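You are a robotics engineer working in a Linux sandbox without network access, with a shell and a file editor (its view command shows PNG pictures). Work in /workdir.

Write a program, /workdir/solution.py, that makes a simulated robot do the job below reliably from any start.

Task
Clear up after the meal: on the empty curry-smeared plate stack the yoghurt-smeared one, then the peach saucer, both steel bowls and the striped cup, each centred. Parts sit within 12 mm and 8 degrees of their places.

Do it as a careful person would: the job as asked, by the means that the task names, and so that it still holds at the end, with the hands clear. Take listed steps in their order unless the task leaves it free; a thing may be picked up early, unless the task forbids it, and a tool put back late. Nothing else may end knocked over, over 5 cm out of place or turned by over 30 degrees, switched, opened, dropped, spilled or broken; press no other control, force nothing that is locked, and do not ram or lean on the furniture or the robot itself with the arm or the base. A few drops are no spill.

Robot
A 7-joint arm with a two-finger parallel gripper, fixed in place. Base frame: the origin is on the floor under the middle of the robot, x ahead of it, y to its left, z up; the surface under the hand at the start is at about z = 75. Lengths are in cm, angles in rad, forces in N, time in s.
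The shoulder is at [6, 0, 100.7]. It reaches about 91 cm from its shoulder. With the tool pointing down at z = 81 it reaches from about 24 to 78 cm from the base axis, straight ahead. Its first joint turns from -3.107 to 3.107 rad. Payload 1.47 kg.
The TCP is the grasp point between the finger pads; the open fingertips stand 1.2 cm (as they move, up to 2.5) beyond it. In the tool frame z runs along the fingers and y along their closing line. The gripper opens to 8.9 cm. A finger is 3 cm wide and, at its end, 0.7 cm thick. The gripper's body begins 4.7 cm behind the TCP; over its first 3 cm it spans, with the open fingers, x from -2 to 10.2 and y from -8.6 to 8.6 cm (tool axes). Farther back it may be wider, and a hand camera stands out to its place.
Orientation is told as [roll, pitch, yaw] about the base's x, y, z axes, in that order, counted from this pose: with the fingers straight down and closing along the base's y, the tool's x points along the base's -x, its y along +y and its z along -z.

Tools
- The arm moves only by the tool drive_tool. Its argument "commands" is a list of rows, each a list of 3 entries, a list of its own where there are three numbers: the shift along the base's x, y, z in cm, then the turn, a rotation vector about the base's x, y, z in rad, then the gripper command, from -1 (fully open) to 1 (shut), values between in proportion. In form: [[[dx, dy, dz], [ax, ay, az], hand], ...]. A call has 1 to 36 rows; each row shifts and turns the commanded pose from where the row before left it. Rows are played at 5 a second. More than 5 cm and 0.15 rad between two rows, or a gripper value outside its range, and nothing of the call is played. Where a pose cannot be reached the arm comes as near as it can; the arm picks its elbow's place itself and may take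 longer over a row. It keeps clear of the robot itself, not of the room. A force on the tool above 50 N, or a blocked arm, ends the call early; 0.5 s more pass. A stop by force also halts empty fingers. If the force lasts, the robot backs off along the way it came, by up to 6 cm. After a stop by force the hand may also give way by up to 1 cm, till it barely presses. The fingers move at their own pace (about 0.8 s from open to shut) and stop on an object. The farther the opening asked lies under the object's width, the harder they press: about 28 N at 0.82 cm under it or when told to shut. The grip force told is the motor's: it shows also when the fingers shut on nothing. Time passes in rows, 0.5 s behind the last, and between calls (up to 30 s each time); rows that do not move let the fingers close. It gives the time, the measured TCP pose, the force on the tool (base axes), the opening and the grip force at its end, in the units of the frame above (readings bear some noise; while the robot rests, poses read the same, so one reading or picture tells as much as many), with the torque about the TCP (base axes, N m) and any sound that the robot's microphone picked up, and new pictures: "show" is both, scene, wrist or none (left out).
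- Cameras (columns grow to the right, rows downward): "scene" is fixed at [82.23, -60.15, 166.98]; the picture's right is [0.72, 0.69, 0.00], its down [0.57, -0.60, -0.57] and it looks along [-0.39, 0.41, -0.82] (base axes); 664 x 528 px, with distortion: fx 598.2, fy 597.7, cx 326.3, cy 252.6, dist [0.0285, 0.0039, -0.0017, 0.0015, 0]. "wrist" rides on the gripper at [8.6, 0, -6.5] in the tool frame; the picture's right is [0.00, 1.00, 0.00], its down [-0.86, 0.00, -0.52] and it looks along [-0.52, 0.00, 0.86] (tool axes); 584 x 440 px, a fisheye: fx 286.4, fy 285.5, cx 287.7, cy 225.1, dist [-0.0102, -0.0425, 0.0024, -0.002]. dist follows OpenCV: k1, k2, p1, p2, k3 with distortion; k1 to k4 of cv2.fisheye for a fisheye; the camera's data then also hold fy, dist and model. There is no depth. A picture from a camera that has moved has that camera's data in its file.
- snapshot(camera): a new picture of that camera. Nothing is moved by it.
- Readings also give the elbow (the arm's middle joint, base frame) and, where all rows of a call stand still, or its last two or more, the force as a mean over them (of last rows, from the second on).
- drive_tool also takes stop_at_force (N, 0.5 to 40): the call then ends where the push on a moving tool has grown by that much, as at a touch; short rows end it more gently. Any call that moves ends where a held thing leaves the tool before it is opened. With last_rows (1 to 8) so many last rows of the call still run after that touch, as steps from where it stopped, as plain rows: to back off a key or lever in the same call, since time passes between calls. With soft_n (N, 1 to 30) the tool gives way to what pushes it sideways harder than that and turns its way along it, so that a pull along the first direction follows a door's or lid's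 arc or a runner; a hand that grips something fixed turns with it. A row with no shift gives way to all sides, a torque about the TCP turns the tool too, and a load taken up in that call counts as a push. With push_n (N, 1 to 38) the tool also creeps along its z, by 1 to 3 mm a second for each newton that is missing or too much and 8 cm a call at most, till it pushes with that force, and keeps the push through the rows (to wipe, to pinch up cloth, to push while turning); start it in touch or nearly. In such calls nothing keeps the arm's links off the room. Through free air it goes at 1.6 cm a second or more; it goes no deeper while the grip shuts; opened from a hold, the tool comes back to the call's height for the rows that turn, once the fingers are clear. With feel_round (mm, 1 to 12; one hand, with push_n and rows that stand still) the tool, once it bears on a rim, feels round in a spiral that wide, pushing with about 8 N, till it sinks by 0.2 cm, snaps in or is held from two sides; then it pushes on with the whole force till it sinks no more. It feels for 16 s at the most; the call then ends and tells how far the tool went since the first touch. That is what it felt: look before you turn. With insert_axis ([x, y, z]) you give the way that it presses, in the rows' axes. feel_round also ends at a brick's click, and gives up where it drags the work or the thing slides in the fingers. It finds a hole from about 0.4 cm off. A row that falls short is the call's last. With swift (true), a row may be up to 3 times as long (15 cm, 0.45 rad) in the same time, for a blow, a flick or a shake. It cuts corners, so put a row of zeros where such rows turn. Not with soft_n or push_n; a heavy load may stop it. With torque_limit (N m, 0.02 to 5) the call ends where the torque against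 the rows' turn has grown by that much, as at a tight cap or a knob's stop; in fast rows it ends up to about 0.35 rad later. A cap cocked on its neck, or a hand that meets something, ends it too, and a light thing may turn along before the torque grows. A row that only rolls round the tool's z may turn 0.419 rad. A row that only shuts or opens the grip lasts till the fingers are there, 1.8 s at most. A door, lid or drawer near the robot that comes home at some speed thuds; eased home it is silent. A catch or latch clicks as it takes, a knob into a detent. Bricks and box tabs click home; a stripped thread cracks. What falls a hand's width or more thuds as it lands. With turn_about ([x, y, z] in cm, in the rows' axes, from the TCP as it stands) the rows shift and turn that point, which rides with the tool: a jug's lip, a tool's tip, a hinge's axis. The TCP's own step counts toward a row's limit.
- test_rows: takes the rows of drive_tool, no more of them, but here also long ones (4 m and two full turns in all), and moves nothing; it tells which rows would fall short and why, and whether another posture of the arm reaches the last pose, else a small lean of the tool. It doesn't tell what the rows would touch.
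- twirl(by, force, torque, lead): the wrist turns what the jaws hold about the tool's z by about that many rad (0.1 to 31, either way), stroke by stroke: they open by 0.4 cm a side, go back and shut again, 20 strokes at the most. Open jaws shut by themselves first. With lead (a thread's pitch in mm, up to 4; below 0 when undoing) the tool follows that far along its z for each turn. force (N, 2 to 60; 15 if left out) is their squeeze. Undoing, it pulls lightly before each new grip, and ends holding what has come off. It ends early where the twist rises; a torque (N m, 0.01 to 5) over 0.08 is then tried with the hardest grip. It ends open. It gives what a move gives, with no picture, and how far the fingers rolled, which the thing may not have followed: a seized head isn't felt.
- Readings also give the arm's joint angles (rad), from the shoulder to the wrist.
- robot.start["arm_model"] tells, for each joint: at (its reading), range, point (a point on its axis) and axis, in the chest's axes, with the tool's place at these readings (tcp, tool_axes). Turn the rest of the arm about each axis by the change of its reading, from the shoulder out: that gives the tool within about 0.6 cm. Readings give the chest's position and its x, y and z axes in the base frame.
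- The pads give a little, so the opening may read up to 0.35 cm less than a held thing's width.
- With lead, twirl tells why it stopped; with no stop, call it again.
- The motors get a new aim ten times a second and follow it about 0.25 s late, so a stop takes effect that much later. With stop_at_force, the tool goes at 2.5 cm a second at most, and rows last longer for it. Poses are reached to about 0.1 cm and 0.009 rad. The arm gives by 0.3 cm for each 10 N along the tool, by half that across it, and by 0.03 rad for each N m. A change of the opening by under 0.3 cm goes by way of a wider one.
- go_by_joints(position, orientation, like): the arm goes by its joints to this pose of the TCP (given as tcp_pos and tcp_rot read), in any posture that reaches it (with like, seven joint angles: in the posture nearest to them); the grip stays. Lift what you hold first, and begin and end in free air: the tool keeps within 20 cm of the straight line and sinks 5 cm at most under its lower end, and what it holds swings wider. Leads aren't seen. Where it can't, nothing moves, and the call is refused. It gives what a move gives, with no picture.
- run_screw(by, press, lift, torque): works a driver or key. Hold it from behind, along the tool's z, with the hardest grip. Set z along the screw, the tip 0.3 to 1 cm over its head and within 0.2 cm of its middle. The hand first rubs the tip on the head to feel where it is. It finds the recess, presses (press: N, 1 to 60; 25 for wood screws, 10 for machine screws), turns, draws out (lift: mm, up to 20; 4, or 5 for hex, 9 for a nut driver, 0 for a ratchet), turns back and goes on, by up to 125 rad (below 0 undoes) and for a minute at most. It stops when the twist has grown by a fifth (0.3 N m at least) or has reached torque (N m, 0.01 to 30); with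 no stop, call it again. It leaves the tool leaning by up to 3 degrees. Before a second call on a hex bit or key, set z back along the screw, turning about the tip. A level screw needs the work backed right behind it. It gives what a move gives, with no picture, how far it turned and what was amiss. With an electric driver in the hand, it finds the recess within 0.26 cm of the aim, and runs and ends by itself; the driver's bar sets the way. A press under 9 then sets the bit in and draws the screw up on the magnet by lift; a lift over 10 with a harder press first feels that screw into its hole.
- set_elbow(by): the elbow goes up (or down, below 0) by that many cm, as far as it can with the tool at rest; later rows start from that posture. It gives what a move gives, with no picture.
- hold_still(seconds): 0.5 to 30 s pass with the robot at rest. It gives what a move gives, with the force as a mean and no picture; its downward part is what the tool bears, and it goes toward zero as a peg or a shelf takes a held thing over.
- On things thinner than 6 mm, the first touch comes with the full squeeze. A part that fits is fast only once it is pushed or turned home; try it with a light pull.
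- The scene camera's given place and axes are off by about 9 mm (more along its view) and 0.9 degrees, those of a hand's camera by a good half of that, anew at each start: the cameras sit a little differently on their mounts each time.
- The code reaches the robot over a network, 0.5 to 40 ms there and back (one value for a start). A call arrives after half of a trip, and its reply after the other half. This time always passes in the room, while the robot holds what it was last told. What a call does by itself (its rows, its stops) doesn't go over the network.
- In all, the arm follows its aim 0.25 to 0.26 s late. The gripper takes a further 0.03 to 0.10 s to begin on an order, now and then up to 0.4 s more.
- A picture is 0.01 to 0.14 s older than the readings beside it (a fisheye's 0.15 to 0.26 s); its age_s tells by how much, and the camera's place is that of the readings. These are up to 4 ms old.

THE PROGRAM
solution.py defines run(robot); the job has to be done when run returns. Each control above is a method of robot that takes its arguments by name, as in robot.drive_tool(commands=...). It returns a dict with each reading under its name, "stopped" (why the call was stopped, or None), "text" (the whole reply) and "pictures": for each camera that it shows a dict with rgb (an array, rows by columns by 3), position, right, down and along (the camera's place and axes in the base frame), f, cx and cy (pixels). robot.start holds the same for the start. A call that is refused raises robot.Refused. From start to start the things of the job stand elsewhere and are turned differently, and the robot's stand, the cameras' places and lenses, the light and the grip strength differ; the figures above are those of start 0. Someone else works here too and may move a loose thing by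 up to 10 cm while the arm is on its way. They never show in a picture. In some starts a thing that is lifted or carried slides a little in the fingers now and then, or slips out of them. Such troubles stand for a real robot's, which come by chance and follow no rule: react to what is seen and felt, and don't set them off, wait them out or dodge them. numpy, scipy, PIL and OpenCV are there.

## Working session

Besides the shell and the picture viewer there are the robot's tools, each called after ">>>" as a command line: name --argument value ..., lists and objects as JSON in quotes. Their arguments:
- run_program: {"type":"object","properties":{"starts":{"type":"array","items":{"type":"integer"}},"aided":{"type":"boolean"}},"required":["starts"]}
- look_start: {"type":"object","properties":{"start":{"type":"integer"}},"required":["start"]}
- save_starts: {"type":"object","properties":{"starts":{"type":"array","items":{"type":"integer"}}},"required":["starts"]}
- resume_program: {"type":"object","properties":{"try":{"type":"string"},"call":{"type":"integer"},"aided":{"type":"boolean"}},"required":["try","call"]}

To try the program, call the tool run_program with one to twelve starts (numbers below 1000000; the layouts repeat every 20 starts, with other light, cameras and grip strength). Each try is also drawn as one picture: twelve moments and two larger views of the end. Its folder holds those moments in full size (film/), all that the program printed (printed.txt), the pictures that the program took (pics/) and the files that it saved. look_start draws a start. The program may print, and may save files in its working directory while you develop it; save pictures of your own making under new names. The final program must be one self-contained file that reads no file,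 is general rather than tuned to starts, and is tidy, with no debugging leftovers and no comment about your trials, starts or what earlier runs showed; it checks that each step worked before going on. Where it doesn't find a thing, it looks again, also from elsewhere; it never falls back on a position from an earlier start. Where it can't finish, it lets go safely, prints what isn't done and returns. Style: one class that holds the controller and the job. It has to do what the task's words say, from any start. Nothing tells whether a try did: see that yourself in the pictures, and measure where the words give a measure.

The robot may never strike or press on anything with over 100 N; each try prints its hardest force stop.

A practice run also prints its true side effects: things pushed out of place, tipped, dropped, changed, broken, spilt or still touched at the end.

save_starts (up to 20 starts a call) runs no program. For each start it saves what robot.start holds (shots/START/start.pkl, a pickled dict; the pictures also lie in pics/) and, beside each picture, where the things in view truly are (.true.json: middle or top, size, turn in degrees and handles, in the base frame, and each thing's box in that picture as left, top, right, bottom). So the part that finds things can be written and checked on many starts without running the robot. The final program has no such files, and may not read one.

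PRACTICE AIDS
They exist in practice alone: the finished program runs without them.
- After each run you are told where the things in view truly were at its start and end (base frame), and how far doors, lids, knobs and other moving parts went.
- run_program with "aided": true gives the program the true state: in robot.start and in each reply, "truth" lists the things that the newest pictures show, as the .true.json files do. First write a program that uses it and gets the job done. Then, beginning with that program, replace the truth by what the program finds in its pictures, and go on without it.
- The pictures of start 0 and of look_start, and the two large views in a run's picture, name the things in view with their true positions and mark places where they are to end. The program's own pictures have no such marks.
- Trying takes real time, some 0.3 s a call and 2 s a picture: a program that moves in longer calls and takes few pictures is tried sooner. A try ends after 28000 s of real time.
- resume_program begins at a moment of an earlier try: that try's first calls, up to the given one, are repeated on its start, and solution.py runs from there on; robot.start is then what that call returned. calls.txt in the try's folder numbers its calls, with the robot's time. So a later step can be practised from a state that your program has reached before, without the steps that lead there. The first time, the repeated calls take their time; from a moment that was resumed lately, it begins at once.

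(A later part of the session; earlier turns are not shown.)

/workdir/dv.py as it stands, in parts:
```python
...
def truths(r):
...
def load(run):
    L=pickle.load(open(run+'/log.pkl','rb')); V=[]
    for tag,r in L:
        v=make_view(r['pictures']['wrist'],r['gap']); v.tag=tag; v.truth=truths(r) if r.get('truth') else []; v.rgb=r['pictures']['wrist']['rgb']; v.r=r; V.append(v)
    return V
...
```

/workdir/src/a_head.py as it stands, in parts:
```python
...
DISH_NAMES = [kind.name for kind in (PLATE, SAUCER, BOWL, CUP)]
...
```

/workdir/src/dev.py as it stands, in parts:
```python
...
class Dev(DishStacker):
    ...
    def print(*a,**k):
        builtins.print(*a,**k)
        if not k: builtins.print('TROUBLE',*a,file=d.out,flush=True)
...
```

```bash
cd /workdir; cp -r src bak/src_032; cat > w10.py <<'E'
from dv import *
for run in sorted(glob.glob(sys.argv[1])):
    L=pickle.load(open(run+'/log.pkl','rb')); T=sorted([x for x in truths(L[-1][1]) if x.kind.name in DISH_NAMES],key=lambda x:x.centre[2]-x.kind.height)
    p=np.array([x.centre[:2] for x in T]); txt=open(run+'/log.txt').read()
    print(run[5:],len(T),'base',np.linalg.norm(p[1:]-p[0],axis=1).max().round(2),'under',np.linalg.norm(np.diff(p,axis=0),axis=1).max().round(2),'tilt',max(x.tilt for x in T),'nudges',txt.count('NUDGE'),'troubles',txt.count('TROUBLE')-1)
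E
python3 w10.py 'runs/03[12]_start*'; grep -E "INSPECT|NUDGE" runs/032_start328/log.txt | cut -c1-130
```

```text
031_start311 6 base 0.61 under 0.51 tilt 1 nudges 2 troubles 1
031_start320 6 base 0.35 under 0.57 tilt 0 nudges 1 troubles 0
031_start321 6 base 0.64 under 0.76 tilt 1 nudges 1 troubles 1
031_start322 6 base 0.71 under 0.45 tilt 1 nudges 3 troubles 0
031_start323 6 base 0.46 under 0.66 tilt 1 nudges 2 troubles 0
031_start336 6 base 0.66 under 0.6 tilt 2 nudges 2 troubles 0
032_start324 6 base 0.58 under 0.58 tilt 0 nudges 2 troubles 0
032_start325 6 base 0.57 under 0.61 tilt 1 nudges 0 troubles 0
032_start326 6 base 0.42 under 0.42 tilt 2 nudges 0 troubles 0
032_start327 6 base 0.51 under 0.61 tilt 1 nudges 2 troubles 0
032_start328 6 base 0.45 under 0.5 tilt 1 nudges 2 troubles 0
032_start329 6 base 0.41 under 0.63 tilt 1 nudges 0 troubles 0
INSPECT yoghurt plate [29.62 14.59 77.52] [18.56  0.  ] err [ 0.02  0.09 -0.02] tilt 0.0/0 | base err [ 0.07 -0.17 -0.02] tilt 0.0
INSPECT yoghurt plate [29.84 33.19 78.36] [0.24 1.53] err [ 0.11 -0.11  0.12] tilt 1.5/1 | base err [ 0.14 -0.01 -0.02] tilt 0.0/0
INSPECT peach saucer [45.05 46.27 76.95] [20.1  0. ] err [ 0.05 -0.13 -0.  ] tilt 0.0/0 | base err [ 0.11 -0.11  0.12] tilt 1.5/1
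INSPECT peach saucer [29.39 33.2  78.34] [0.4  0.14] err [-0.01 -0.2   0.18] tilt 0.1/1 | base err [ 0.02 -0.17  0.12] tilt 1.5/1
INSPECT first steel bowl [66.69 -8.33 77.84] [55.85  0.  ] err [ 0.09 -0.03  0.  ] tilt 0.0/0 | base err [ 0.02 -0.17  0.12] tilt 
INSPECT first steel bowl [29.51 33.28 79.61] [0.36 3.41] err [-0.06 -0.09  0.07] tilt 3.4/1 | base err [ 0.05 -0.26  0.12] tilt 1.
INSPECT second steel bowl [ 28.92 -30.95  77.84] [64.28  0.  ] err [ 0.02 -0.25  0.  ] tilt 0.0/0 | base err [ 0.05 -0.26  0.12] t
INSPECT second steel bowl [29.48 32.06 80.44] [1.25 2.85] err [-0.01 -0.17  0.1 ] tilt 2.8/3 | base err [ 0.16 -0.18  0.12] tilt 1
NUDGE second steel bowl [0.28 1.14]
INSPECT second steel bowl [30.32 33.24 80.18] [0.98 4.41] err [-0.02 -0.04 -0.06] tilt 4.4/1 | base err [ 0.09 -0.26  0.12] tilt 1
NUDGE second steel bowl [-0.63 -0.13]
INSPECT second steel bowl [29.39 32.97 80.27] [0.56 3.64] err [ 0.08 -0.35  0.14] tilt 3.6/0 | base err [ 0.21 -0.22  0.12] tilt 1
INSPECT striped cup [28.21 -1.44 81.9 ] [34.6  0. ] err [ 0.04 -0.37 -0.01] tilt 0.0/0 handle [288.]/-80.0 | base err [ 0.21 -0.22
INSPECT striped cup [29.8  32.45 84.53] [1.07 5.1 ] err [ 0.1  -0.2  -0.06] tilt 5.1/1 handle [101.81]/100.0 | base err [ 0.16 -0.
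INSPECT striped cup [29.76 33.07 84.56] [0.38 2.18] err [-0.11 -0.09 -0.05] tilt 2.2/1 handle [101.65]/100.0 | base err [ 0.19 -0.
```

```bash
cd /workdir && grep -rh "would fall short" --include=*.txt . | cut -c1-260 | sort | uniq | head -8; grep -h test_rows runs/029_start308/calls.txt | head -3 | cut -c1-200; grep -l SHORT runs/*/log.txt | head
```

```text
{'stopped': None, 'text': "would fall short: row 5, 6, 7, 8, 9 (row 5: the arm would meet the robot's body; short by 1.6 cm and 0.0 rad; no clear posture reaches the last pose from here)", 'would fall short': "row 5, 6, 7, 8, 9 (row 5: the arm would meet the r
{'stopped': None, 'text': 'would fall short: row 5, 6, 7, 8, 9, 10 (row 5: joint 4 at its end (1 is at the shoulder); short by 0.0 cm and 0.087 rad; another posture of the arm reaches the last pose)', 'would fall short': 'row 5, 6, 7, 8, 9, 10 (row 5: joint 4 
42 68.2 s test_rows
82 131.3 s test_rows
131 208.6 s test_rows
```

```bash
cd /workdir && ls && cat build.sh && wc -l src/*.py && cat src/d_find.py
```

```text
__pycache__
bak
bowls.pkl
build.sh
cal.pkl
chk.py
dv.py
e1.py
e10.py
e11.py
e12.py
e13.py
e14.py
e15.py
e16.py
e17.py
e18.py
e2.py
e3.py
e4.py
e5.py
e6.py
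e7.py
e8.py
e9.py
ed1.py
fing.pkl
lg.sh
lib.py
log.txt
mont.py
mont2.py
mounts.pkl
pics
plates.pkl
pv.py
rows.pkl
runs
shots
show.py
solution.py
src
src_old
start0
t1.py
t10.py
t11.py
t12.py
t13.py
t14.py
t15.py
t16.py
t17.py
t18.py
t19.py
t2.py
t20.py
t21.py
t22.py
t23.py
t24.py
t25.py
t26.py
t27.py
t3.py
t4.py
t5.py
t6.py
t7.py
t8.py
t9.py
tp.py
tq.py
u1.py
u10.py
u11.py
u2.py
u3.py
u4.py
u5.py
u6.py
u7.py
u8.py
u9.py
v
w1.pkl
w1.py
w10.py
w2.py
w3.py
w4.py
w5.py
w6.py
w7.py
w8.py
w9.py
#!/bin/sh
cat src/a_head.py src/b_see.py src/c_arm.py src/d_find.py src/e_job.py > solution.py
[ "$1" = dev ] && cat src/dev.py >> solution.py
python3 -m py_compile solution.py
  243 src/a_head.py
  205 src/b_see.py
  420 src/c_arm.py
  245 src/d_find.py
   70 src/dev.py
   96 src/dev_aided.py
  351 src/e_job.py
 1630 total

    # ------------------------------------------------------------ finding things

    def look(self):
        view = make_view(self.robot.snapshot(camera="wrist")["pictures"]["wrist"], self.reading["finger_gap"])
        view.eye, view.axes = mounted(view.given, self.mount)
        return view

    def look_at(self, target, distance=24.0, slant=rad(28)):
        """Two pictures of a place, from different sides."""
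        views = []
        for _ in range(2):
            self.travel(*self.viewpoint(target, distance, slant, views))
            views.append(self.look())
        self.views += views
        self.review(views)
        return views

    def others(self, thing):
        """What may hide a thing: all but itself and the dishes that belong under it."""
        return [other for other in self.things if other is not thing and other.rank >= thing.rank]

    def measure(self, views, kind, centre, normal, ways, others=(), slack=1.0):
        """A fitted rim, with its quality (0 to 1) by edge and colour; a near hand may shade it."""
        rim = fit_rim(views, kind, centre, normal, ways, others)
        tone = inner_tone(views, kind, rim, kind.rings, others) - self.white
        if np.linalg.norm(views[0].eye - centre) < 22:
            tone[0] += np.clip(kind.tone[0] - tone[0], 0, 0.6)
        rim.quality = rim.score * likeness(tone, np.array(kind.tone), slack) * min(1.0, rim.seen / 0.3)
        return rim

    def sightings(self, views, kind, around, reach, others=()):
        """Groups of rims of a kind that the views show in one place each, the surest first."""
        groups = []
        for view in views:
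            middle = view.eye * LEVEL + (TABLE + kind.height) * UP if around is None else around
            span = min(reach, 1.1 * (view.eye[2] - middle[2]) + apart(view.eye, middle))
            for centre in rim_candidates(view, kind, middle, span):
                rim = self.measure([view], kind, centre, UP, freedom(0.4, 0.6), others)
                rim.view, rim.weight = view, rim.quality ** 2 * rim.seen
                if rim.quality > 0.3:
                    near = [group for group in groups if apart(group[0].centre, rim.centre) < 2.5]
                    if not near:
                        groups.append([rim])
                    elif near[0][-1].view is not view:
                        near[0].append(rim)
        return sorted(groups, key=lambda group: -sum(rim.weight for rim in group))

    def note_landmark(self, thing, view, rim):
        """Keep a clear sighting of a dish that stands on the table, to tell the camera's mount."""
        if thing.kind.name in DISH_NAMES and rim.quality > 0.45 and rim.seen > 0.7:
            if not thing.landmark:
                self.landmarks.append((TABLE + thing.kind.height, thing.landmark))
            thing.landmark.append((view.given, view.axes @ (rim.centre - view.eye)))

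    def calibrate(self, views):
        """Find the camera's mount at which all sightings of each landmark agree."""
        def misfit(mount):
            errors = [mount / [0.6, 0.6, 0.9, 0.008, 0.008, 0.008]]
            for height, sightings in self.landmarks:
                poses = [mounted(given, mount) for given, _ in sightings]
                rays = np.array([local @ axes for (_, local), (_, axes) in zip(sightings, poses)])
                seen = np.array([eye for eye, _ in poses]) + rays - height * UP
                size = np.linalg.norm(rays, axis=1)[:, None, None]
                weight = np.eye(3) - 0.7 * rays[:, :, None] * rays[:, None] / size ** 2
                weight /= 0.03 + 0.003 * size
                target = (weight @ seen[:, :, None]).ravel()
                design = weight[:, :, :2].reshape(-1, 2)
                errors.append(target - design @ np.linalg.lstsq(design, target, rcond=None)[0])
            return np.concatenate(errors)

        self.mount = least_squares(misfit, self.mount, loss="soft_l1", x_scale="jac").x
        for view in views:
            view.eye, view.axes = mounted(view.given, self.mount)

    def sweep(self, middle, radius, span):
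        """Pictures from high over the table, on an arc round the robot."""
        side = -1 if self.joints()[6] > 0 else 1
        bearings = middle + side * (np.arange(-span, span + 0.01, 0.4) - 0.1)
        if abs(bearings[0] - self.joints()[0]) > abs(bearings[-1] - self.joints()[0]):
            bearings = bearings[::-1]
        first = len(self.views)
        for bearing in bearings:
            eye = self.shoulder * LEVEL + radius * heading(bearing) + (TABLE + 50) * UP
            try:
                self.travel(*camera_pose(eye, eye - UP, bearing + side * np.pi / 2))
            except RuntimeError:
                continue
            self.views.append(self.look())
        return self.views[first:]

    def take_stock(self, views):
        """List what the views show on the table; gives the names of the kinds that are missing."""
        tones = np.vstack([view.colour[::4, ::4].reshape(-1, 3) for view in views])
        low, high = np.nanpercentile(tones[:, 0], [70, 95])
        self.white = np.median(tones[(tones[:, 0] > low) & (tones[:, 0] < high)], 0)
        self.things, self.landmarks, missing = [], [], []
        for kind, count in WANTED + [(BREAD_BOWL, 1)]:
            for group in self.sightings(views, kind, None, 55):
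                weights = [rim.weight for rim in group]
                centre = np.average([rim.centre for rim in group], 0, weights)
                thing = self.new_thing(kind, centre)
                taken = any(apart(centre, other.centre) < max(kind.radius, other.kind.radius)
                            for other in self.things)
                if taken or sum(weights) < 0.25:
                    continue
                floor = inner_tone([rim.view for rim in group], kind, thing, (0.15, 0.3, 0.45))
                if kind is PLATE and not np.hypot(*(floor - self.white)[1:]) < 0.12:
                    self.things.append(self.new_thing(FULL_PLATE, centre))
                elif count:
                    count -= 1
                    self.things.append(thing)
                    for rim in group:
                        self.note_landmark(thing, rim.view, rim)
            if count and kind is not BREAD_BOWL:
                missing.append(kind.name)
        self.calibrate(views)
        return missing

    @staticmethod
    def new_thing(kind, centre):
        return Record(name=kind.name, kind=kind, centre=np.r_[centre[:2], TABLE + kind.height],
                      normal=UP, handles=HEADINGS, rank=np.inf, landmark=[], since=0,
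                      origin=np.r_[centre[:2], TABLE], gripped=None, in_hand=None, handles_in_hand=None,
                      failed=[], mends=0, slides=0)

    def refine_stock(self):
        """Place all that stands on the table more exactly, with its handles."""
        for thing in self.things:
            if thing.kind.line:
                thing.centre = self.measure(self.views[thing.since:], thing.kind, thing.centre, UP,
                                            freedom(0.5), self.others(thing)).centre
        for thing in self.things:
            if thing.kind.handle:
                self.find_handle(thing)

    def find_handle(self, thing):
        """Keep every direction in which the handle may well point."""
        angles = np.arange(120) * rad(3)
        evidence = sum(handle_evidence(view, thing, self.others(thing), angles)
                       for view in self.views[thing.since:])
        evidence = gaussian_filter1d(evidence, 0.7, mode="wrap")
        peaks = (evidence >= np.roll(evidence, 1)) & (evidence >= np.roll(evidence, -1))
        likely = angles[peaks & (evidence > 0.7 * evidence.max())]
        thing.handles = likely if evidence.max() > 0.1 else HEADINGS

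    def find_holder(self, views):
        """Mark where the bright pink toothpick holder lies."""
        middle = np.mean([thing.centre for thing in self.things], 0) * LEVEL + (TABLE + 1.5) * UP
        points = level_grid(middle, 60, 0.5)
        votes = np.zeros(points.shape[:2])
        for view in views:
            tones = colours_at(view, project(view, points)) - self.white
            pink = (tones[..., 1] > 0.45) & (tones[..., 2] < -0.1)
            votes += np.where(np.isnan(tones[..., 0]), 0, np.where(pink, 1, -0.5))
        left = points[cv2.erode((votes > 0.7).astype(np.uint8), np.ones((3, 3))) > 0]
        while len(left):
            end = left[np.linalg.norm(left - left.mean(0), axis=1).argmax()]
            centre = left[np.linalg.norm(left - end, axis=1) < 1.8].mean(0)
            self.things.append(self.new_thing(PINK_PATCH, centre))
            left = left[np.linalg.norm(left - centre, axis=1) > 1.8]

    def find(self, thing, views, ways, reach=14.0, askew=False):
        """The rim of a thing, at its last place or within reach of it; None if the views don't show it."""
        kind, others = thing.kind, self.others(thing)
        twins = [other.centre for other in self.things if other.kind is kind and other is not thing]

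        def fit(centre, normal, ways=ways, slack=1.0):
            rim = self.measure(views, kind, centre, normal, ways, others, slack)
            if any(np.linalg.norm((rim.centre - twin) / [2, 2, 0.3]) < 1 for twin in twins):
                rim.quality = 0.0
            return rim

        rims = [fit(thing.centre, thing.normal, slack=1.5)]
        if rims[0].quality < 0.55:
            groups = self.sightings(views, kind, thing.centre, reach, others)
            rims += [fit(group[0].centre, UP) for group in groups]
        if askew and max(rim.quality for rim in rims) < 0.58:
            for normal in unit(UP + np.r_[0.35 * heading(HEADINGS[::4]), 0.8 * heading(HEADINGS[::2])]):
                around = thing.centre + kind.foot * np.sin(tilt_of(normal)) * UP
                rims += [fit(centre, normal, freedom(0.7, 0.9, rad(6))) for view in views
                         for centre in rim_candidates(view, kind, around, 9, normal, count=1)]
        best = max(rims, key=lambda rim: rim.quality - 0.2 * tilt_of(rim.normal))
        return best if best.quality > 0.4 else None

    def relocate(self, thing, centre, normal=UP, since=None):
        """Note a thing's place; if it has moved, the views before since no longer show it."""
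        if apart(centre, thing.centre) > MOVED:
            thing.landmark, thing.failed, thing.handles = [], [], HEADINGS
            thing.since = len(self.views) if since is None else since
        thing.centre, thing.normal = centre, normal

    def review(self, views):
        """Let new pictures improve the camera's mount, and follow dishes that were moved on the table."""
        for thing in self.things:
            kind = thing.kind
            if kind.name not in DISH_NAMES or abs(thing.centre[2] - kind.height - TABLE) > 0.01:
                continue
            steep = [view for view in views
                     if apart(view.eye, thing.centre) < min(50, 2 * (view.eye[2] - thing.centre[2]))]
            rims = [self.measure([view], kind, thing.centre, UP, freedom(0.5, 0.5), self.others(thing))
                    for view in steep]
            for view, rim in zip(steep, rims):
                if apart(rim.centre, thing.centre) < MOVED:
                    self.note_landmark(thing, view, rim)
            plain = [view for view, rim in zip(steep, rims) if rim.seen > 0.7]
            if plain and max(rim.quality for rim in rims) < 0.3:
                rim = self.find(thing, plain, freedom(0.5))
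                if rim and rim.quality > 0.6 and abs(rim.centre[2] - thing.centre[2]) < 0.6:
                    self.relocate(thing, rim.centre * LEVEL + thing.centre * UP)
        self.calibrate(self.views + views)

    def locate(self, dish):
        """Find a dish wherever it now is, looking from farther off and at last over the whole table."""
        standing = (TABLE + dish.kind.height) * UP
        for distance, reach in ((24, 14), (32, 22), (None, 70), (24, 14)):
            first = len(self.views)
            if distance:
                views = self.look_at(dish.centre, distance)
            else:
                views = self.sweep(self.bearing(), 42, 1.4)
            rim = self.find(dish, views, freedom(0.6, 0.5, rad(4)), reach, askew=bool(distance))
            if rim is None:
                dish.centre, dish.normal = dish.centre * LEVEL + standing, UP
                continue
            far = apart(rim.centre, dish.centre) > 14
            self.relocate(dish, rim.centre, rim.normal, first)
            doubt = 0.3 if apart(rim.centre, self.dishes[0].centre) < PLATE.radius else 0.7
            if abs(rim.centre[2] - standing[2]) < doubt and tilt_of(rim.normal) < rad(6):
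                level = fit_rim(views, dish.kind, rim.centre * LEVEL + standing, UP, freedom(0.3),
                                self.others(dish))
                dish.centre, dish.normal, dish.origin = level.centre, UP, level.centre - dish.kind.height * UP
            if distance and not far:
                return views
        raise RuntimeError(f"the {dish.name} isn't to be seen")

    def find_stack(self, dish, views, noise=0.0):
        """Follow the stack under a dish by its upper plate; tells whether the views show it."""
        plate = self.dishes[min(dish.rank - 1, 1)]
        rim = self.find(plate, views, freedom(0.5, 0.1))
        if rim and apart(rim.centre, plate.centre) > noise:
            shift = (rim.centre - plate.centre) * LEVEL
            for under in self.dishes[:dish.rank]:
                self.relocate(under, under.centre + shift, under.normal)
        return rim is not None
```

```bash
cd /workdir && cat src/a_head.py src/e_job.py; cat chk.py; cat ed1.py
```

```text
"""Stack the dishes of a finished meal on the empty curry plate.

Everything is found with the hand camera, by round rims of known size and colour; the same rims
tell how the camera sits on its mount. Plates, saucer and bowls are pinched at the rim with the
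hand leaning along the wall, and the cup is gripped across. Each dish is measured in the hand,
set down by touch, and measured again on the stack.
Lengths are in cm and angles in rad, in the base frame. A step that fails raises RuntimeError.
"""
from contextlib import suppress
from types import SimpleNamespace as Record

import cv2
import numpy as np
from scipy.ndimage import gaussian_filter, gaussian_filter1d
from scipy.optimize import least_squares
from scipy.sparse import coo_matrix
from scipy.sparse.csgraph import dijkstra
from scipy.spatial import ConvexHull
from scipy.spatial.transform import Rotation

rad = np.radians
TABLE = 75.0
UP = np.array([0.0, 0.0, 1.0])
LEVEL = np.array([1.0, 1.0, 0.0])
HEADINGS = np.arange(24) * rad(15)
TOOL_DOWN = np.diag([-1.0, 1.0, -1.0])
CAMERA_PLACE = np.array([8.6, 0.0, -6.5])
CAMERA_AXES = np.array([[0, 1, 0], [-0.856, 0, -0.517], [-0.517, 0, 0.856]])  # right, down, along
OPEN = 8.9
APPROACH, HOVER = 3.5, 7.0  # the last way to a grip along the fingers, and the descent before it
DISH_FLOOR = 0.45
MOVED = 1.2  # a thing that is seen farther than this from its last place has been moved
HEMMED_IN, TOO_TIGHT = 500, 5000  # costs of a grip: with under 1 cm to spare, and touching something
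MAST = (-7.5, 18.3, 3.5, 0.0, 200.0)  # the pole on the robot's own stand

# From logarithmic colours to tones: brightness, red over green, green over blue.
TONES = np.float32([[1 / 3, 1 / 3, 1 / 3], [1, -1, 0], [0, 1, -1]]).T
BLACK = 12  # added to each colour before its logarithm
ANY_EDGE = np.float32([5.4, 8, 8])


def kind_of(name, radius, height, foot, line=None, edge=None, tone=None, rings=(0.7, 0.8, 0.9),
            handle=(), parts=(), **grip):
    """What is known of a kind of thing.

    radius and height are the rim's. Its edge shows at the radius line, where the tones change
    outward as edge says (None: in any way); tone is the colour on rings at these shares of line.
    handle and parts are upright cylinders: (reach toward the handle, radius, bottom, top), counted
    from the rim's middle.
    """
    return Record(name=name, radius=radius, height=height, foot=foot, line=line, edge=edge, tone=tone,
                  rings=rings, handle=handle, parts=parts, **grip)


# A pinch: the hand's lean from upright, the opening, and the outer fingertip's place (radius,
# height). draw is how far the fingers pull the rim in, sag how far the dish then hangs, held the
# openings that mean a hold, and dip how far its free side is lowered to set it down with the force
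# press. release lists steps of the outer fingertip (outward, up, lean, opening). nest is how much
# higher the next dish of this kind stands in it.
PLATE = kind_of(
    "plate", 9.25, 2.52, 6.1, line=9.05, edge=(-3.6, 0, 0), tone=(-0.1, 0.0, 0.04),
    rings=(0.85, 0.89, 0.93), nest=0.6, lean=rad(54), gap=2.0, tip=(7.25, 0.8), draw=0.4, sag=rad(11),
    held=(0.12, 1.4), dip=rad(8), press=2,
    release=[(0, 0.1, 0, 2.0), (2.4, 0.7, rad(-22), 3.5), (1.5, 0.6, 0, 3.5), (0, 4, 0, 3.5)])
SAUCER = kind_of(
    "saucer", 6.95, 1.95, 4.2, line=6.98, edge=(0, -6, 0), tone=(-0.3, 0.25, 0.19),
    lean=rad(45), gap=2.0, tip=(6.05, 0.65), draw=0.2, sag=rad(13),
    held=(0.12, 1.2), dip=rad(5), press=2,
    release=[(0, 0.1, 0, 1.8), (1.6, 0.9, rad(-20), 3.0), (1.0, 1.0, 0, 3.0), (0, 4, 0, 3.0)])
BOWL = kind_of(
    "bowl", 4.8, 2.84, 2.9, line=4.76, tone=(-0.75, 0.03, 0.04), nest=0.7,
    lean=rad(32), gap=2.0, tip=(4.4, 0.7), draw=0.0, sag=rad(-2),
    held=(0.12, 1.2), dip=0.0, press=2,
    release=[(0, 0.1, 0, 2.0), (1.0, 1.2, rad(-10), 2.6), (0.8, 1.2, 0, 2.6), (0, 4, 0, 2.6)])
CUP = kind_of(
    "cup", 3.6, 6.9, 2.6, line=3.3, edge=(4, -2, -3), tone=(-0.65, 0.1, 0.17),
    handle=[(4.4, 0.3, -0.7, -0.2), (5.0, 0.3, -0.7, -0.2), (5.5, 0.3, -1.1, -0.4), (5.9, 0.3, -2.8, -0.6)],
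    lean=rad(22), gap=OPEN, tip=None, sag=0.0, held=(6.0, 7.8), dip=0.0, press=5, release=None)
FULL_PLATE = kind_of("plate with food", 9.25, 2.75, 6.1, parts=[(0, 5, 0, 2.5)])
BREAD_BOWL = kind_of("bread bowl", 9.9, 4.4, 6.0, line=9.75, tone=(-0.3, 0.08, 0.12))
TEAL_JUG = kind_of(
    "teal jug", 7.6, 22.1, 7.0, line=7.5, tone=(-0.1, 0.04, 0.09),
    handle=[(9.6, 1.0, -2.8, -1.4), (11.4, 1.0, -4.5, -2), (11.8, 1.0, -9, -4.5), (11.5, 1.0, -13, -9),
            (10.4, 1.0, -16, -13), (8.8, 1.0, -17.2, -15.5)],
    parts=[(0, 2.5, 0, 1.7), (-8.5, 2.5, -4, 0)])
PINK_JUG = kind_of(
    "pink jug", 8.4, 24.4, 8.3, line=8.2, edge=(0, -7, 3), tone=(-0.1, 0.33, -0.09),
    handle=[(10.2, 1.4, -2.8, -1), (12, 1.4, -5, -2), (13.2, 1.4, -10, -5), (13, 1.4, -15, -10),
            (11.8, 1.4, -18.5, -15), (9.8, 1.4, -20, -18)],
    parts=[(0, 6.5, 0, 2), (-8.2, 2, -4, 0)])
PINK_PATCH = kind_of("part of the toothpick holder", 1.8, 2.9, 1.8)

DISH_NAMES = [kind.name for kind in (PLATE, SAUCER, BOWL, CUP)]
ORDER = ["curry plate", "yoghurt plate", "peach saucer", "first steel bowl", "second steel bowl",
         "striped cup"]
WANTED = [(PLATE, 2), (SAUCER, 1), (BOWL, 2), (CUP, 1), (TEAL_JUG, 1), (PINK_JUG, 1)]


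# ---------------------------------------------------------------- geometry

def heading(angle):
    angle = np.asarray(angle, float)
    return np.stack([np.cos(angle), np.sin(angle), np.zeros_like(angle)], -1)


def turn(vector):
    return Rotation.from_rotvec(vector).as_matrix()


def spin(angle):
    """Rotation about the vertical, for one angle or many."""
    return turn(np.asarray(angle, float)[..., None] * UP)


def unit(vector):
    return vector / np.linalg.norm(vector, axis=-1, keepdims=True)


def upright_to(normal):
    """The least rotation that takes the vertical to normal."""
    axis = np.cross(UP, normal)
    size = np.linalg.norm(axis, axis=-1, keepdims=True)
    return turn(axis * np.arctan2(size, normal[..., 2:]) / (size + 1e-12))


def tilt_of(normal):
    return float(np.arccos(np.clip(normal[2], -1, 1)))


def apart(a, b):
    """Level distance between two points."""
    return float(np.hypot(a[0] - b[0], a[1] - b[1]))


def step_between(pose, other):
    """The shift and the rotation vector that lead from one (place, axes) to another."""
    return other[0] - pose[0], Rotation.from_matrix(other[1] @ pose[1].T).as_rotvec()


def fingertip_reach(gap):
    """How far the fingertips stand beyond the TCP; they swing on 5.5 cm links."""
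    return np.sqrt(5.5 ** 2 - (gap / 2 - 0.9) ** 2) - 3.0


def hand_spheres(places, axes, gap):
    """The hand as spheres: their middles for many tool poses, and their radii."""
    half = [(0, gap / 2 + 0.2, 0.6, 1.4), (0, gap / 2 + 0.9, -2.0, 1.6),
            (0, 3.9 + 0.37 * gap, -4.8, 1.4), (0, 3.6 + 0.37 * gap, -7.5, 1.6), (0, 1.8, -7.5, 2.9)]
    middle = [(0, 0, -11.5, 4.7), (-4.5, 0, -10, 2.8), (0, 0, -16, 4.6), (0, 0, -21, 5.0),
              (0, 0, -26, 5.2), (8.8, 0, -7.5, 2.6), (6, 0, -11.5, 2.2)]
    spheres = np.array(half + [(x, -y, z, r) for x, y, z, r in half] + middle)
    return places[:, None] + spheres[:, :3] @ axes.transpose(0, 2, 1), spheres[:, 3]


def gap_to(posts, points, radius, half_height=0.0):
    """Least distances of spheres, or of level discs of some thickness, from upright cylinders.

    posts has rows (x, y, radius, bottom, top).
    """
    least = np.full(points.shape[:-1], np.inf)
    for x, y, size, bottom, top in posts:
        side = np.hypot(points[..., 0] - x, points[..., 1] - y) - size - (radius if half_height else 0)
        over = np.maximum(points[..., 2] - top, bottom - points[..., 2]) - half_height
        outside = np.hypot(np.maximum(side, 0), np.maximum(over, 0))
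        least = np.minimum(least, outside + np.minimum(np.maximum(side, over), 0))
    return least if half_height else least - radius


def lift_over(posts, bottoms, radius):
    """How far level discs must rise to pass over upright cylinders, with a ramp round each."""
    side = np.hypot(bottoms[:, 0, None] - posts[:, 0], bottoms[:, 1, None] - posts[:, 1]) - posts[:, 2]
    ramp = 0.9 * np.maximum(0, side - radius - 1.5)
    return (posts[:, 4] + 1.5 - ramp - bottoms[:, 2, None]).max(1, initial=0)


def crowding(room, spare):
    """What it costs to come within room of things, and within spare of a joint's limit."""
    cost = 1.5 * np.maximum(0, 4 - room) ** 2 + 100 * np.maximum(0, 1.2 - room) + 1000 * np.maximum(0, -room)
    return np.where((room > -1) & (spare > 0), cost + 30 * np.maximum(0, 0.3 - spare), np.inf)


def cheapest_way(grid, start_costs, goal_costs):
    """The cost and the nodes of the best way through a carry map."""
    size = grid.cost.size
    tails, heads, weights = [np.full(len(grid.starts), size)], [grid.starts], [start_costs + 1e-6]
    for step in np.array(list(np.ndindex(3, 3, 3))) - 1:
        if step.any():
            tails.append(grid.index[1:-1, 1:-1].ravel())
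            heads.append(np.roll(grid.index, -step, (0, 1, 2))[1:-1, 1:-1].ravel())
            length = np.linalg.norm(step * [grid.pitch, 2.0, 2.0])
            weights.append(length * (grid.cost[tails[-1]] + grid.cost[heads[-1]]) / 2)
    tails, heads, weights = (np.concatenate(part) for part in (tails, heads, weights))
    keep = np.isfinite(weights)
    graph = coo_matrix((weights[keep], (tails[keep], heads[keep])), shape=(size + 1, size + 1))
    total, before = dijkstra(graph.tocsr(), indices=size, return_predecessors=True)
    total = total[grid.goals] + goal_costs
    way = [grid.goals[total.argmin()]]
    while np.isfinite(total.min()) and before[way[0]] != size:
        way.insert(0, before[way[0]])
    return total.min(), way


def grip_in_dish(kind, side):
    """Pose of the tool, counted from the rim's middle, that takes a dish with the fingers along x.

    For a pinch side tells which finger is the outer one, for a grip across which way the hand leans.
    """
    if kind.tip is None:
        return -1.2 * UP, turn([side * kind.lean, 0, 0]) @ spin(-np.pi / 2) @ TOOL_DOWN
    out = np.array([np.cos(kind.lean), 0, -np.sin(kind.lean)])
    along = np.array([-np.sin(kind.lean), 0, -np.cos(kind.lean)])
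    axes = np.column_stack([np.cross(side * out, along), side * out, along])
    tip = np.array([kind.tip[0], 0, kind.tip[1] - kind.height])
    return tip - out * kind.gap / 2 - along * fingertip_reach(kind.gap), axes


def hanging(kind, side):
    """Middle and normal of a rim in the tool frame, once the fingers have shut and lifted it."""
    place, axes = grip_in_dish(kind, side)
    if kind.tip is None:
        return -axes.T @ place, axes[2]
    pinch = axes.T @ (kind.radius * heading(0) - place) * [1, 0, 1] - kind.draw * UP
    tool = turn([0, kind.sag, 0]) @ axes
    return pinch - kind.radius * tool[0], tool[2]


def set_down_pose(kind, grip, seat):
    """Tool pose at which a dish, held level by grip, meets seat with the free side of its foot."""
    if not kind.dip:
        return seat + kind.height * UP + grip[0], grip[1]
    out = unit(grip[0] * LEVEL)
    dip = turn(-kind.dip * np.cross(UP, out))
    arm = grip[0] + kind.height * UP + kind.foot * out
    return seat - kind.foot * out + (dip @ arm[..., None])[..., 0], dip @ grip[1]


def camera_pose(eye, target, roll):
    """Tool poses that put the hand camera at eye, aimed at target, on the side roll of the hand."""
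    along = unit(target - eye)
    right = unit(np.cross(along, heading(roll)))
    axes = np.stack([right, np.cross(along, right), along], -1) @ CAMERA_AXES
    axes = Rotation.from_matrix(axes).as_matrix()
    return eye - axes @ CAMERA_PLACE, axes

    # ------------------------------------------------------------ handling a dish

    def holding(self, dish):
        low, high = dish.kind.held
        return low < self.reading["finger_gap"] < high and self.reading["finger_force"] > 5

    def glance(self, dish, trust=0.0):
        """Look from where the hand is; gives how far the dish has moved, NaN if it isn't to be seen.

        A difference that may be the picture's error is followed only by the share trust.
        """
        rim = self.find(dish, [self.look()], freedom(0.5, 0.1))
        if rim is None:
            return np.nan
        shift, far = (rim.centre - dish.centre) * LEVEL, apart(rim.centre, dish.centre)
        self.relocate(dish, dish.centre + (trust if far < 0.6 else 1) * shift, dish.normal)
        return far

    def sight_handle(self, cup):
        """Look till it is plain how the cup's handle lies; among dishes, its last known way is surer."""
        if len(cup.handles) == 1 and self.on_stack(cup):
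            return
        for slant in (40, 25, None):
            self.find_handle(cup)
            if slant is None or abs(np.sin(cup.handles - cup.handles[0])).max() < 0.3:
                return
            self.look_at(cup.centre, slant=rad(slant))

    def prepare_grip(self, dish):
        """The heading and side of the grip on a dish; one that is hemmed in is first slid clear."""
        if dish.kind.handle:
            self.sight_handle(dish)
        cost, angle, side = self.choose_grip(dish)
        for _ in range(2):
            if cost < HEMMED_IN or not dish.kind.tip or self.on_stack(dish):
                break
            spot, cost_there = self.freer_spot(dish)
            if max(cost_there, self.press_pose(dish, spot)[0]) > min(0.8 * cost, TOO_TIGHT):
                break
            self.nudge(dish, spot)
            dish.centre, dish.landmark, dish.failed, dish.since = spot, [], [], len(self.views)
            self.locate(dish)
            cost, angle, side = self.choose_grip(dish)
        if cost > TOO_TIGHT:
            dish.failed = []
            raise RuntimeError(f"there is no room to take the {dish.name}")
        return angle, side

    def pick_up(self, dish):
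        """Take the dish and lift it, looking at it again at each stage."""
        kind = dish.kind
        angle, side = self.prepare_grip(dish)
        offset, axes = (upright_to(dish.normal) @ spin(angle) @ part for part in grip_in_dish(kind, side))
        back = offset - APPROACH * axes[:, 2]
        self.set_opening(kind.gap)
        self.travel(dish.centre + back + HOVER * UP, axes)
        for step, trust in ((back, 0.6), (offset, 0.0)):
            if not self.glance(dish, trust) < MOVED:
                raise RuntimeError(f"the {dish.name} has been moved")
            place = dish.centre + step
            self.drive([(place, axes, kind.gap)], pace=0.5, stop_at_force=3)
            if np.linalg.norm(self.pose()[0] - place) > 0.45:
                dish.failed.append(angle)
                raise RuntimeError(f"the hand met something on its way to the {dish.name}")
        if self.glance(dish) > MOVED:  # this close, the hand may hide it
            raise RuntimeError(f"the {dish.name} has been moved")
        dish.landmark = []
        if kind.tip is None:
< truncated lines 313-316 >
...   self.set_opening(0.0)
            sag = turn(kind.sag * np.cross(UP, heading(angle))) @ upright_to(dish.normal).T
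            self.drive([(place + 0.8 * UP, axes, 0.0), (place + 2.3 * UP, sag @ axes, 0.0)], 0.6, rest=2)
        if not self.holding(dish):
            dish.failed.append(angle)
            raise RuntimeError(f"the fingers missed the {dish.name}")
        dish.gripped = dish.in_hand = hanging(kind, side)
        dish.handles_in_hand = heading(dish.handles) @ axes

    def level_grip(self, dish, view):
        """Measure the dish in the hand; gives the tool's pose, counted from its levelled rim."""
        if not self.holding(dish):
            raise RuntimeError(f"the {dish.name} slipped out")
        place, axes = self.pose()
        guesses = [(dish.gripped, 0, 1, 0.05), (dish.in_hand, 0, 1, 0.1), (dish.in_hand, 0, 3, 0.15)]
        guesses += [(dish.gripped, drop, 1.5, 0.2) for drop in (1, 2, 3)]
        score = 0.3
        for (middle, normal), drop, play, lead in guesses:
            centre = place + axes @ middle - drop * UP
            rim = fit_rim([view], dish.kind, centre, axes @ normal, play * play_in_hand(place, axes, centre))
            if rim.score > score + lead:
                slide = axes.T @ (rim.centre - place) - dish.gripped[0]
                trust = slide @ slide / (slide @ slide + 0.25)  # a small slide is mostly the picture's error
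                score, dish.in_hand = rim.score, (dish.gripped[0] + trust * slide, axes.T @ rim.normal)
        dish.centre, dish.normal = place + axes @ dish.in_hand[0], axes @ dish.in_hand[1]
        level = upright_to(dish.normal).T
        return level @ (place - dish.centre), level @ axes

    def carry(self, dish, grip, seat):
        """Carry the held dish a stretch of the best way to seat; the last stretch is a short one."""
        grid = self.carry_map(dish, grip, seat)
        grid.cost[grid.starts[0]] = 1.0
        if apart(seat, dish.origin) < 0.1:  # there is room where it came from
            grid.cost[grid.goals] = 1.0
        goal_costs = self.set_down_costs(dish, grip, seat)
        self.raise_elbow()
        for _ in range(8):
            total, way = cheapest_way(grid, np.where(HEADINGS == 0, 0, np.inf), goal_costs)
            if not np.isfinite(total):
                raise RuntimeError(f"there is no way to carry the {dish.name}")
            if grid.room[way[0]] < 1 and len(way) > 1:  # no room to rise on the spot
                way = way[1:]
            short = self.first_short([(grid.places[n], grid.axes[n]) for n in way])
            if short is None:
                break
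            grid.cost[np.linalg.norm(grid.places - grid.places[way[short]], axis=1) < 2.5] += 60
        far = sum(apart(grid.spots[n], seat) > 2 * dish.kind.radius + 3 for n in way)
        way = way if far < 4 else way[:far if far < 14 else 10]
        self.drive([(grid.places[n], grid.axes[n], self.opening) for n in way], pace=1.2, rest=1)

    def deliver(self, dish, spot=None):
        """Bring the held dish to the stack or to spot, centre it there, lower it by touch and let go."""
        kind, corrections = dish.kind, 0
        for _ in range(16):
            view = self.look()
            grip = self.level_grip(dish, view)
            if spot is None and apart(dish.centre, self.seat(dish)) < 3:
                if not self.find_stack(dish, [view], noise=0.6):
                    raise RuntimeError("the stack isn't to be seen")
            seat = self.seat(dish) if spot is None else spot
            slid = np.linalg.norm(dish.in_hand[0] - dish.gripped[0]) > 1.5 and spot is None
            if slid and dish.slides < 2 and apart(dish.centre, dish.origin) < apart(dish.centre, seat):
                dish.slides += 1
                raise RuntimeError(f"the {dish.name} has slid in the fingers")
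            if apart(dish.centre, seat) >= 3:
                self.review([view])
                self.carry(dish, grip, seat)
                continue
            place, axes = set_down_pose(kind, grip, seat)
            here, tool = self.aim = self.pose()
            askew = np.linalg.norm(step_between((here, tool), (place, axes))[1])
            if corrections == 3 or apart(place, here) < 0.3 and askew < rad(2.5):
                break
            corrections += 1
            over = np.r_[place[:2], max(here[2], place[2] + 2.8)]
            self.drive([(over, axes, self.opening)], pace=1.0, rest=2)
        else:
            raise RuntimeError(f"the {dish.name} doesn't get to its place")
        self.drive([(np.r_[place[:2], here[2]], axes, self.opening)])
        touched = self.drive([(place - 0.8 * UP, axes, self.opening)], pace=0.3, stop_at_force=kind.press)
        if spot is None and not (touched and self.pose()[0][2] < place[2] + 2.2):
            raise RuntimeError(f"the {dish.name} didn't meet the stack at its height")
        handles = dish.handles_in_hand @ axes.T
        dish.centre, dish.normal, dish.since = seat + kind.height * UP, UP, len(self.views)
        dish.handles = np.arctan2(handles[:, 1], handles[:, 0])
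        self.let_go(dish)

    def let_go(self, dish):
        """Open, and draw the outer finger from under the rim while it turns steep, so it drags nothing."""
        place, axes = self.aim = self.pose()
        middle, dish.in_hand = dish.in_hand[0], None
        if dish.kind.release is None:
            self.set_opening(OPEN)
            self.shift(7 * UP, pace=1.0)
            return
        out = unit(-(axes @ middle) * LEVEL)
        side = np.sign(axes[:, 1] @ (out - UP))

        def outer_tip(gap):
            return np.array([0, side * gap / 2, fingertip_reach(gap)])

        self.opening = self.reading["finger_gap"]
        tip, steps = place + axes @ outer_tip(self.opening), []
        for outward, rise, lean, gap in dish.kind.release:
            tip = tip + outward * out + rise * UP
            axes = turn(lean * np.cross(UP, out)) @ axes
            steps.append((tip - axes @ outer_tip(gap), axes, gap))
        self.drive(steps[:1], pace=0.3, rest=2)
        self.drive(steps[1:-1], pace=0.5)
        self.drive(steps[-1:])

    def nudge(self, dish, goal):
        """Press on the floor of a dish with the shut fingers, and draw it to goal."""
        cost, place, axes, shift = self.press_pose(dish, goal)
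        if cost > TOO_TIGHT:
            raise RuntimeError(f"there is no room to press on the {dish.name}")
        self.set_opening(0.3)
        self.travel(place + HOVER * UP, axes)
        if not self.on_stack(dish) and not self.glance(dish) < MOVED:
            raise RuntimeError(f"the {dish.name} has been moved")
        self.drive([(place + 1.2 * UP, axes, 0.3)], pace=0.5, stop_at_force=3)
        if not self.drive([(place - 1.0 * UP, axes, 0.3)], pace=0.2, stop_at_force=3):
            raise RuntimeError(f"the fingers didn't meet the {dish.name}")
        self.shift(shift, pace=max(0.15, np.linalg.norm(shift) / 30), rest=4, push_n=6)
        self.aim = self.pose()
        self.drive([(self.aim[0] + 0.3 * UP, axes, 1.2)], rest=2)
        self.shift(HOVER * UP, pace=1.0)

    def clear_hand(self, dish):
        """After a trouble: put back what the hand holds, or else set it down, and draw the hand away."""
        for _ in range(2):
            if dish.in_hand and self.holding(dish):
                with suppress(RuntimeError):
                    self.shift(UP, pace=1.0, rest=1)
                with suppress(RuntimeError):
                    return self.deliver(dish, dish.origin)
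        if dish.in_hand and self.holding(dish):
            with suppress(RuntimeError):
                self.shift(-12 * UP, pace=0.4, stop_at_force=2)
        place, axes = self.aim = self.pose()
        if dish.in_hand:
            dish.centre = place + axes @ dish.in_hand[0]
            dish.centre[2] = (self.seat(dish)[2] if self.on_stack(dish) else TABLE) + dish.kind.height
            dish.normal, dish.in_hand, dish.handles, dish.since = UP, None, HEADINGS, len(self.views)
        self.set_opening(max(self.opening, dish.kind.gap))
        if place[2] < TABLE + 12:
            self.shift(-2.5 * axes[:, 2], pace=0.5, stop_at_force=8)
            self.shift(HOVER * UP, pace=0.5, stop_at_force=8)
        self.back_out()

    # ------------------------------------------------------------ the job

    def bearing(self):
        """The direction from the shoulder to the spot of the table that the fixed camera looks at."""
        scene = self.robot.start["pictures"]["scene"]
        eye, along = np.array(scene["position"]), np.array(scene["along"])
        middle = eye + along * (TABLE - eye[2]) / along[2] - self.shoulder
        return np.arctan2(middle[1], middle[0])

    def survey(self):
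        """Find the dishes and what stands round them, and put the dishes in the stack's order."""
        self.shift(max(0.0, TABLE + 37 - self.aim[0][2]) * UP, pace=4)
        self.set_opening(0.4)
        for radius, span in ((42, 1.2), (54, 1.4), (32, 1.8)):
            self.sweep(self.bearing(), radius, span)
            missing = self.take_stock(self.views) if self.views else DISH_NAMES
            if not missing:
                break
        if set(missing) & set(DISH_NAMES):
            raise RuntimeError(f"not found: {', '.join(missing)}")
        self.refine_stock()
        self.floor = TABLE
        plates, saucer, bowls, cup = ([thing for thing in self.things if thing.kind is kind]
                                      for kind in (PLATE, SAUCER, BOWL, CUP))
        plates = self.tell_plates(plates)
        bowls.sort(key=lambda bowl: apart(bowl.centre, plates[0].centre))
        self.dishes = plates + saucer + bowls + cup
        for rank, (dish, name) in enumerate(zip(self.dishes, ORDER)):
            dish.rank, dish.name = rank, name
        self.find_holder(self.views)
        self.outline = ConvexHull([thing.centre[:2] for thing in self.things]).equations

    def tell_plates(self, plates):
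        """The two empty plates: the curry plate, then the one with the bright smear of yoghurt."""
        for target in ((plates[0].centre + plates[1].centre) / 2, plates[0].centre, plates[1].centre):
            self.look_at(target, 30, rad(25))
            self.refine_stock()
            smears = [smear(self.views[plate.since:], plate, self.others(plate)) for plate in plates]
            if np.max(smears) > max(2.2 * np.min(smears), 0.008):
                break
        if not np.max(smears) > 1.4 * np.min(smears):
            raise RuntimeError("the yoghurt plate can't be told from the curry plate")
        return [plates[n] for n in np.argsort(smears)]

    def misfit(self, dish):
        """How far a dish is off the stack's axis or the dishes that bear it (cm), and its lean (degrees)."""
        foot = dish.centre - dish.kind.height / 2 * (dish.normal + UP)
        lower = self.dishes[:dish.rank]
        bearers = [lower[0], lower[-1]] + [other for other in lower if other.kind is not dish.kind][-1:]
        aside = max(apart(foot, other.centre) for other in bearers)
        return np.hypot(aside, foot[2] - self.seat(dish)[2]), np.degrees(tilt_of(dish.normal))

    def inspect(self, dish):
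        """Locate a dish and, if it is on the stack, the stack under it; gives its misfit."""
        views = self.locate(dish)
        if dish.rank > 1 and self.on_stack(dish):
            self.find_stack(dish, views)
            saucer = self.dishes[2]
            rim = self.find(saucer, views, freedom(0.5, 0.1)) if dish.kind is BOWL else None
            if rim:  # setting a bowl down may shift it on the plate
                self.relocate(saucer, rim.centre * LEVEL + saucer.centre * UP, saucer.normal)
        elif dish.rank == 1 and self.misfit(dish)[0] < 2.5 and self.misfit(dish)[1] < 2.5:
            if abs(dish.centre[2] - PLATE.height - self.seat(dish)[2]) < 0.3:  # nested, so on one axis
                self.relocate(self.dishes[0], dish.centre * LEVEL + self.dishes[0].centre * UP)
        return self.misfit(dish)

    def work_on(self, dish):
        """Look at a dish and do the next thing for it.

        Gives 1 if it sits centred and level, -1 if the dish under it is to be seen to again, else 0.
        """
        off, lean = self.inspect(dish)
        slack = min(3, dish.mends + 2 * (dish is self.dishes[-1]))  # nothing is built on the top dish
        if off < 0.7 + 0.08 * slack and lean < 4.2 + 0.75 * slack:
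            self.disturbed = False
            return 1
        if self.on_stack(dish):
            dish.mends += 1
            limits = (6, 6, 6, 1.5) if dish.kind.tip else (1.5, 0)  # what is mended in place, try by try
            if off < limits[(dish.mends - 1) % len(limits)]:
                if dish.kind.tip:
                    self.nudge(dish, self.seat(dish))
                    return 0
            elif dish.rank > 1:
                self.pick_up(dish)
                self.deliver(dish, dish.origin)
                return -1
        elif self.disturbed and dish.rank > 1:
            self.disturbed = False
            return -1
        self.pick_up(dish)
        self.deliver(dish)
        return 0

    def recover(self, dish):
        """Free the hand after a trouble; if a dish was in it, the stack may have been disturbed."""
        self.disturbed = self.disturbed or dish.in_hand is not None
        self.clear_hand(dish)
        if self.disturbed:
            self.find_stack(dish, self.look_at(self.seat(dish), 30))

    def run(self):
        rank, troubles = 1, 0
        try:
            self.survey()
        except RuntimeError as trouble:
            print(f"Nothing is stacked: {trouble}.")
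            return
        for _ in range(50):
            dish = self.dishes[rank]
            try:
                rank += self.work_on(dish)
            except RuntimeError as trouble:
                print(f"{dish.name}: {trouble}")
                troubles += 1
                for _ in range(2):
                    with suppress(RuntimeError):
                        self.recover(dish)
                        break
            if rank == len(self.dishes):
                print("All dishes are stacked on the curry plate.")
                return
            if troubles == 14:
                break
        print(f"Not stacked: {', '.join(ORDER[rank:])}.")


def run(robot):
    DishStacker(robot).run()
import sys,numpy as np
# rows: start cx cy | yog | saucer | bowl | bowl | cup x y yaw
for l in sys.stdin:
    a=l.split()
    if not a: continue
    v=np.array(a[1:],float); p=v[:12].reshape(6,2); y=np.radians(v[12]); p[5]-=1.35*np.array([np.cos(y),np.sin(y)])
    print(a[0],'to base',np.linalg.norm(p[1:]-p[0],axis=1).round(2),'to under',np.linalg.norm(np.diff(p,axis=0),axis=1).round(2))
import re
def sub(f,a,b,n=1):
    s=open(f).read(); assert s.count(a)>=1,(f,a); assert n==0 or s.count(a)==n,(f,a,s.count(a)); open(f,'w').write(s.replace(a,b))
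A,B,C,D,E=(f'src/{n}.py' for n in('a_head','b_see','c_arm','d_find','e_job'))
```

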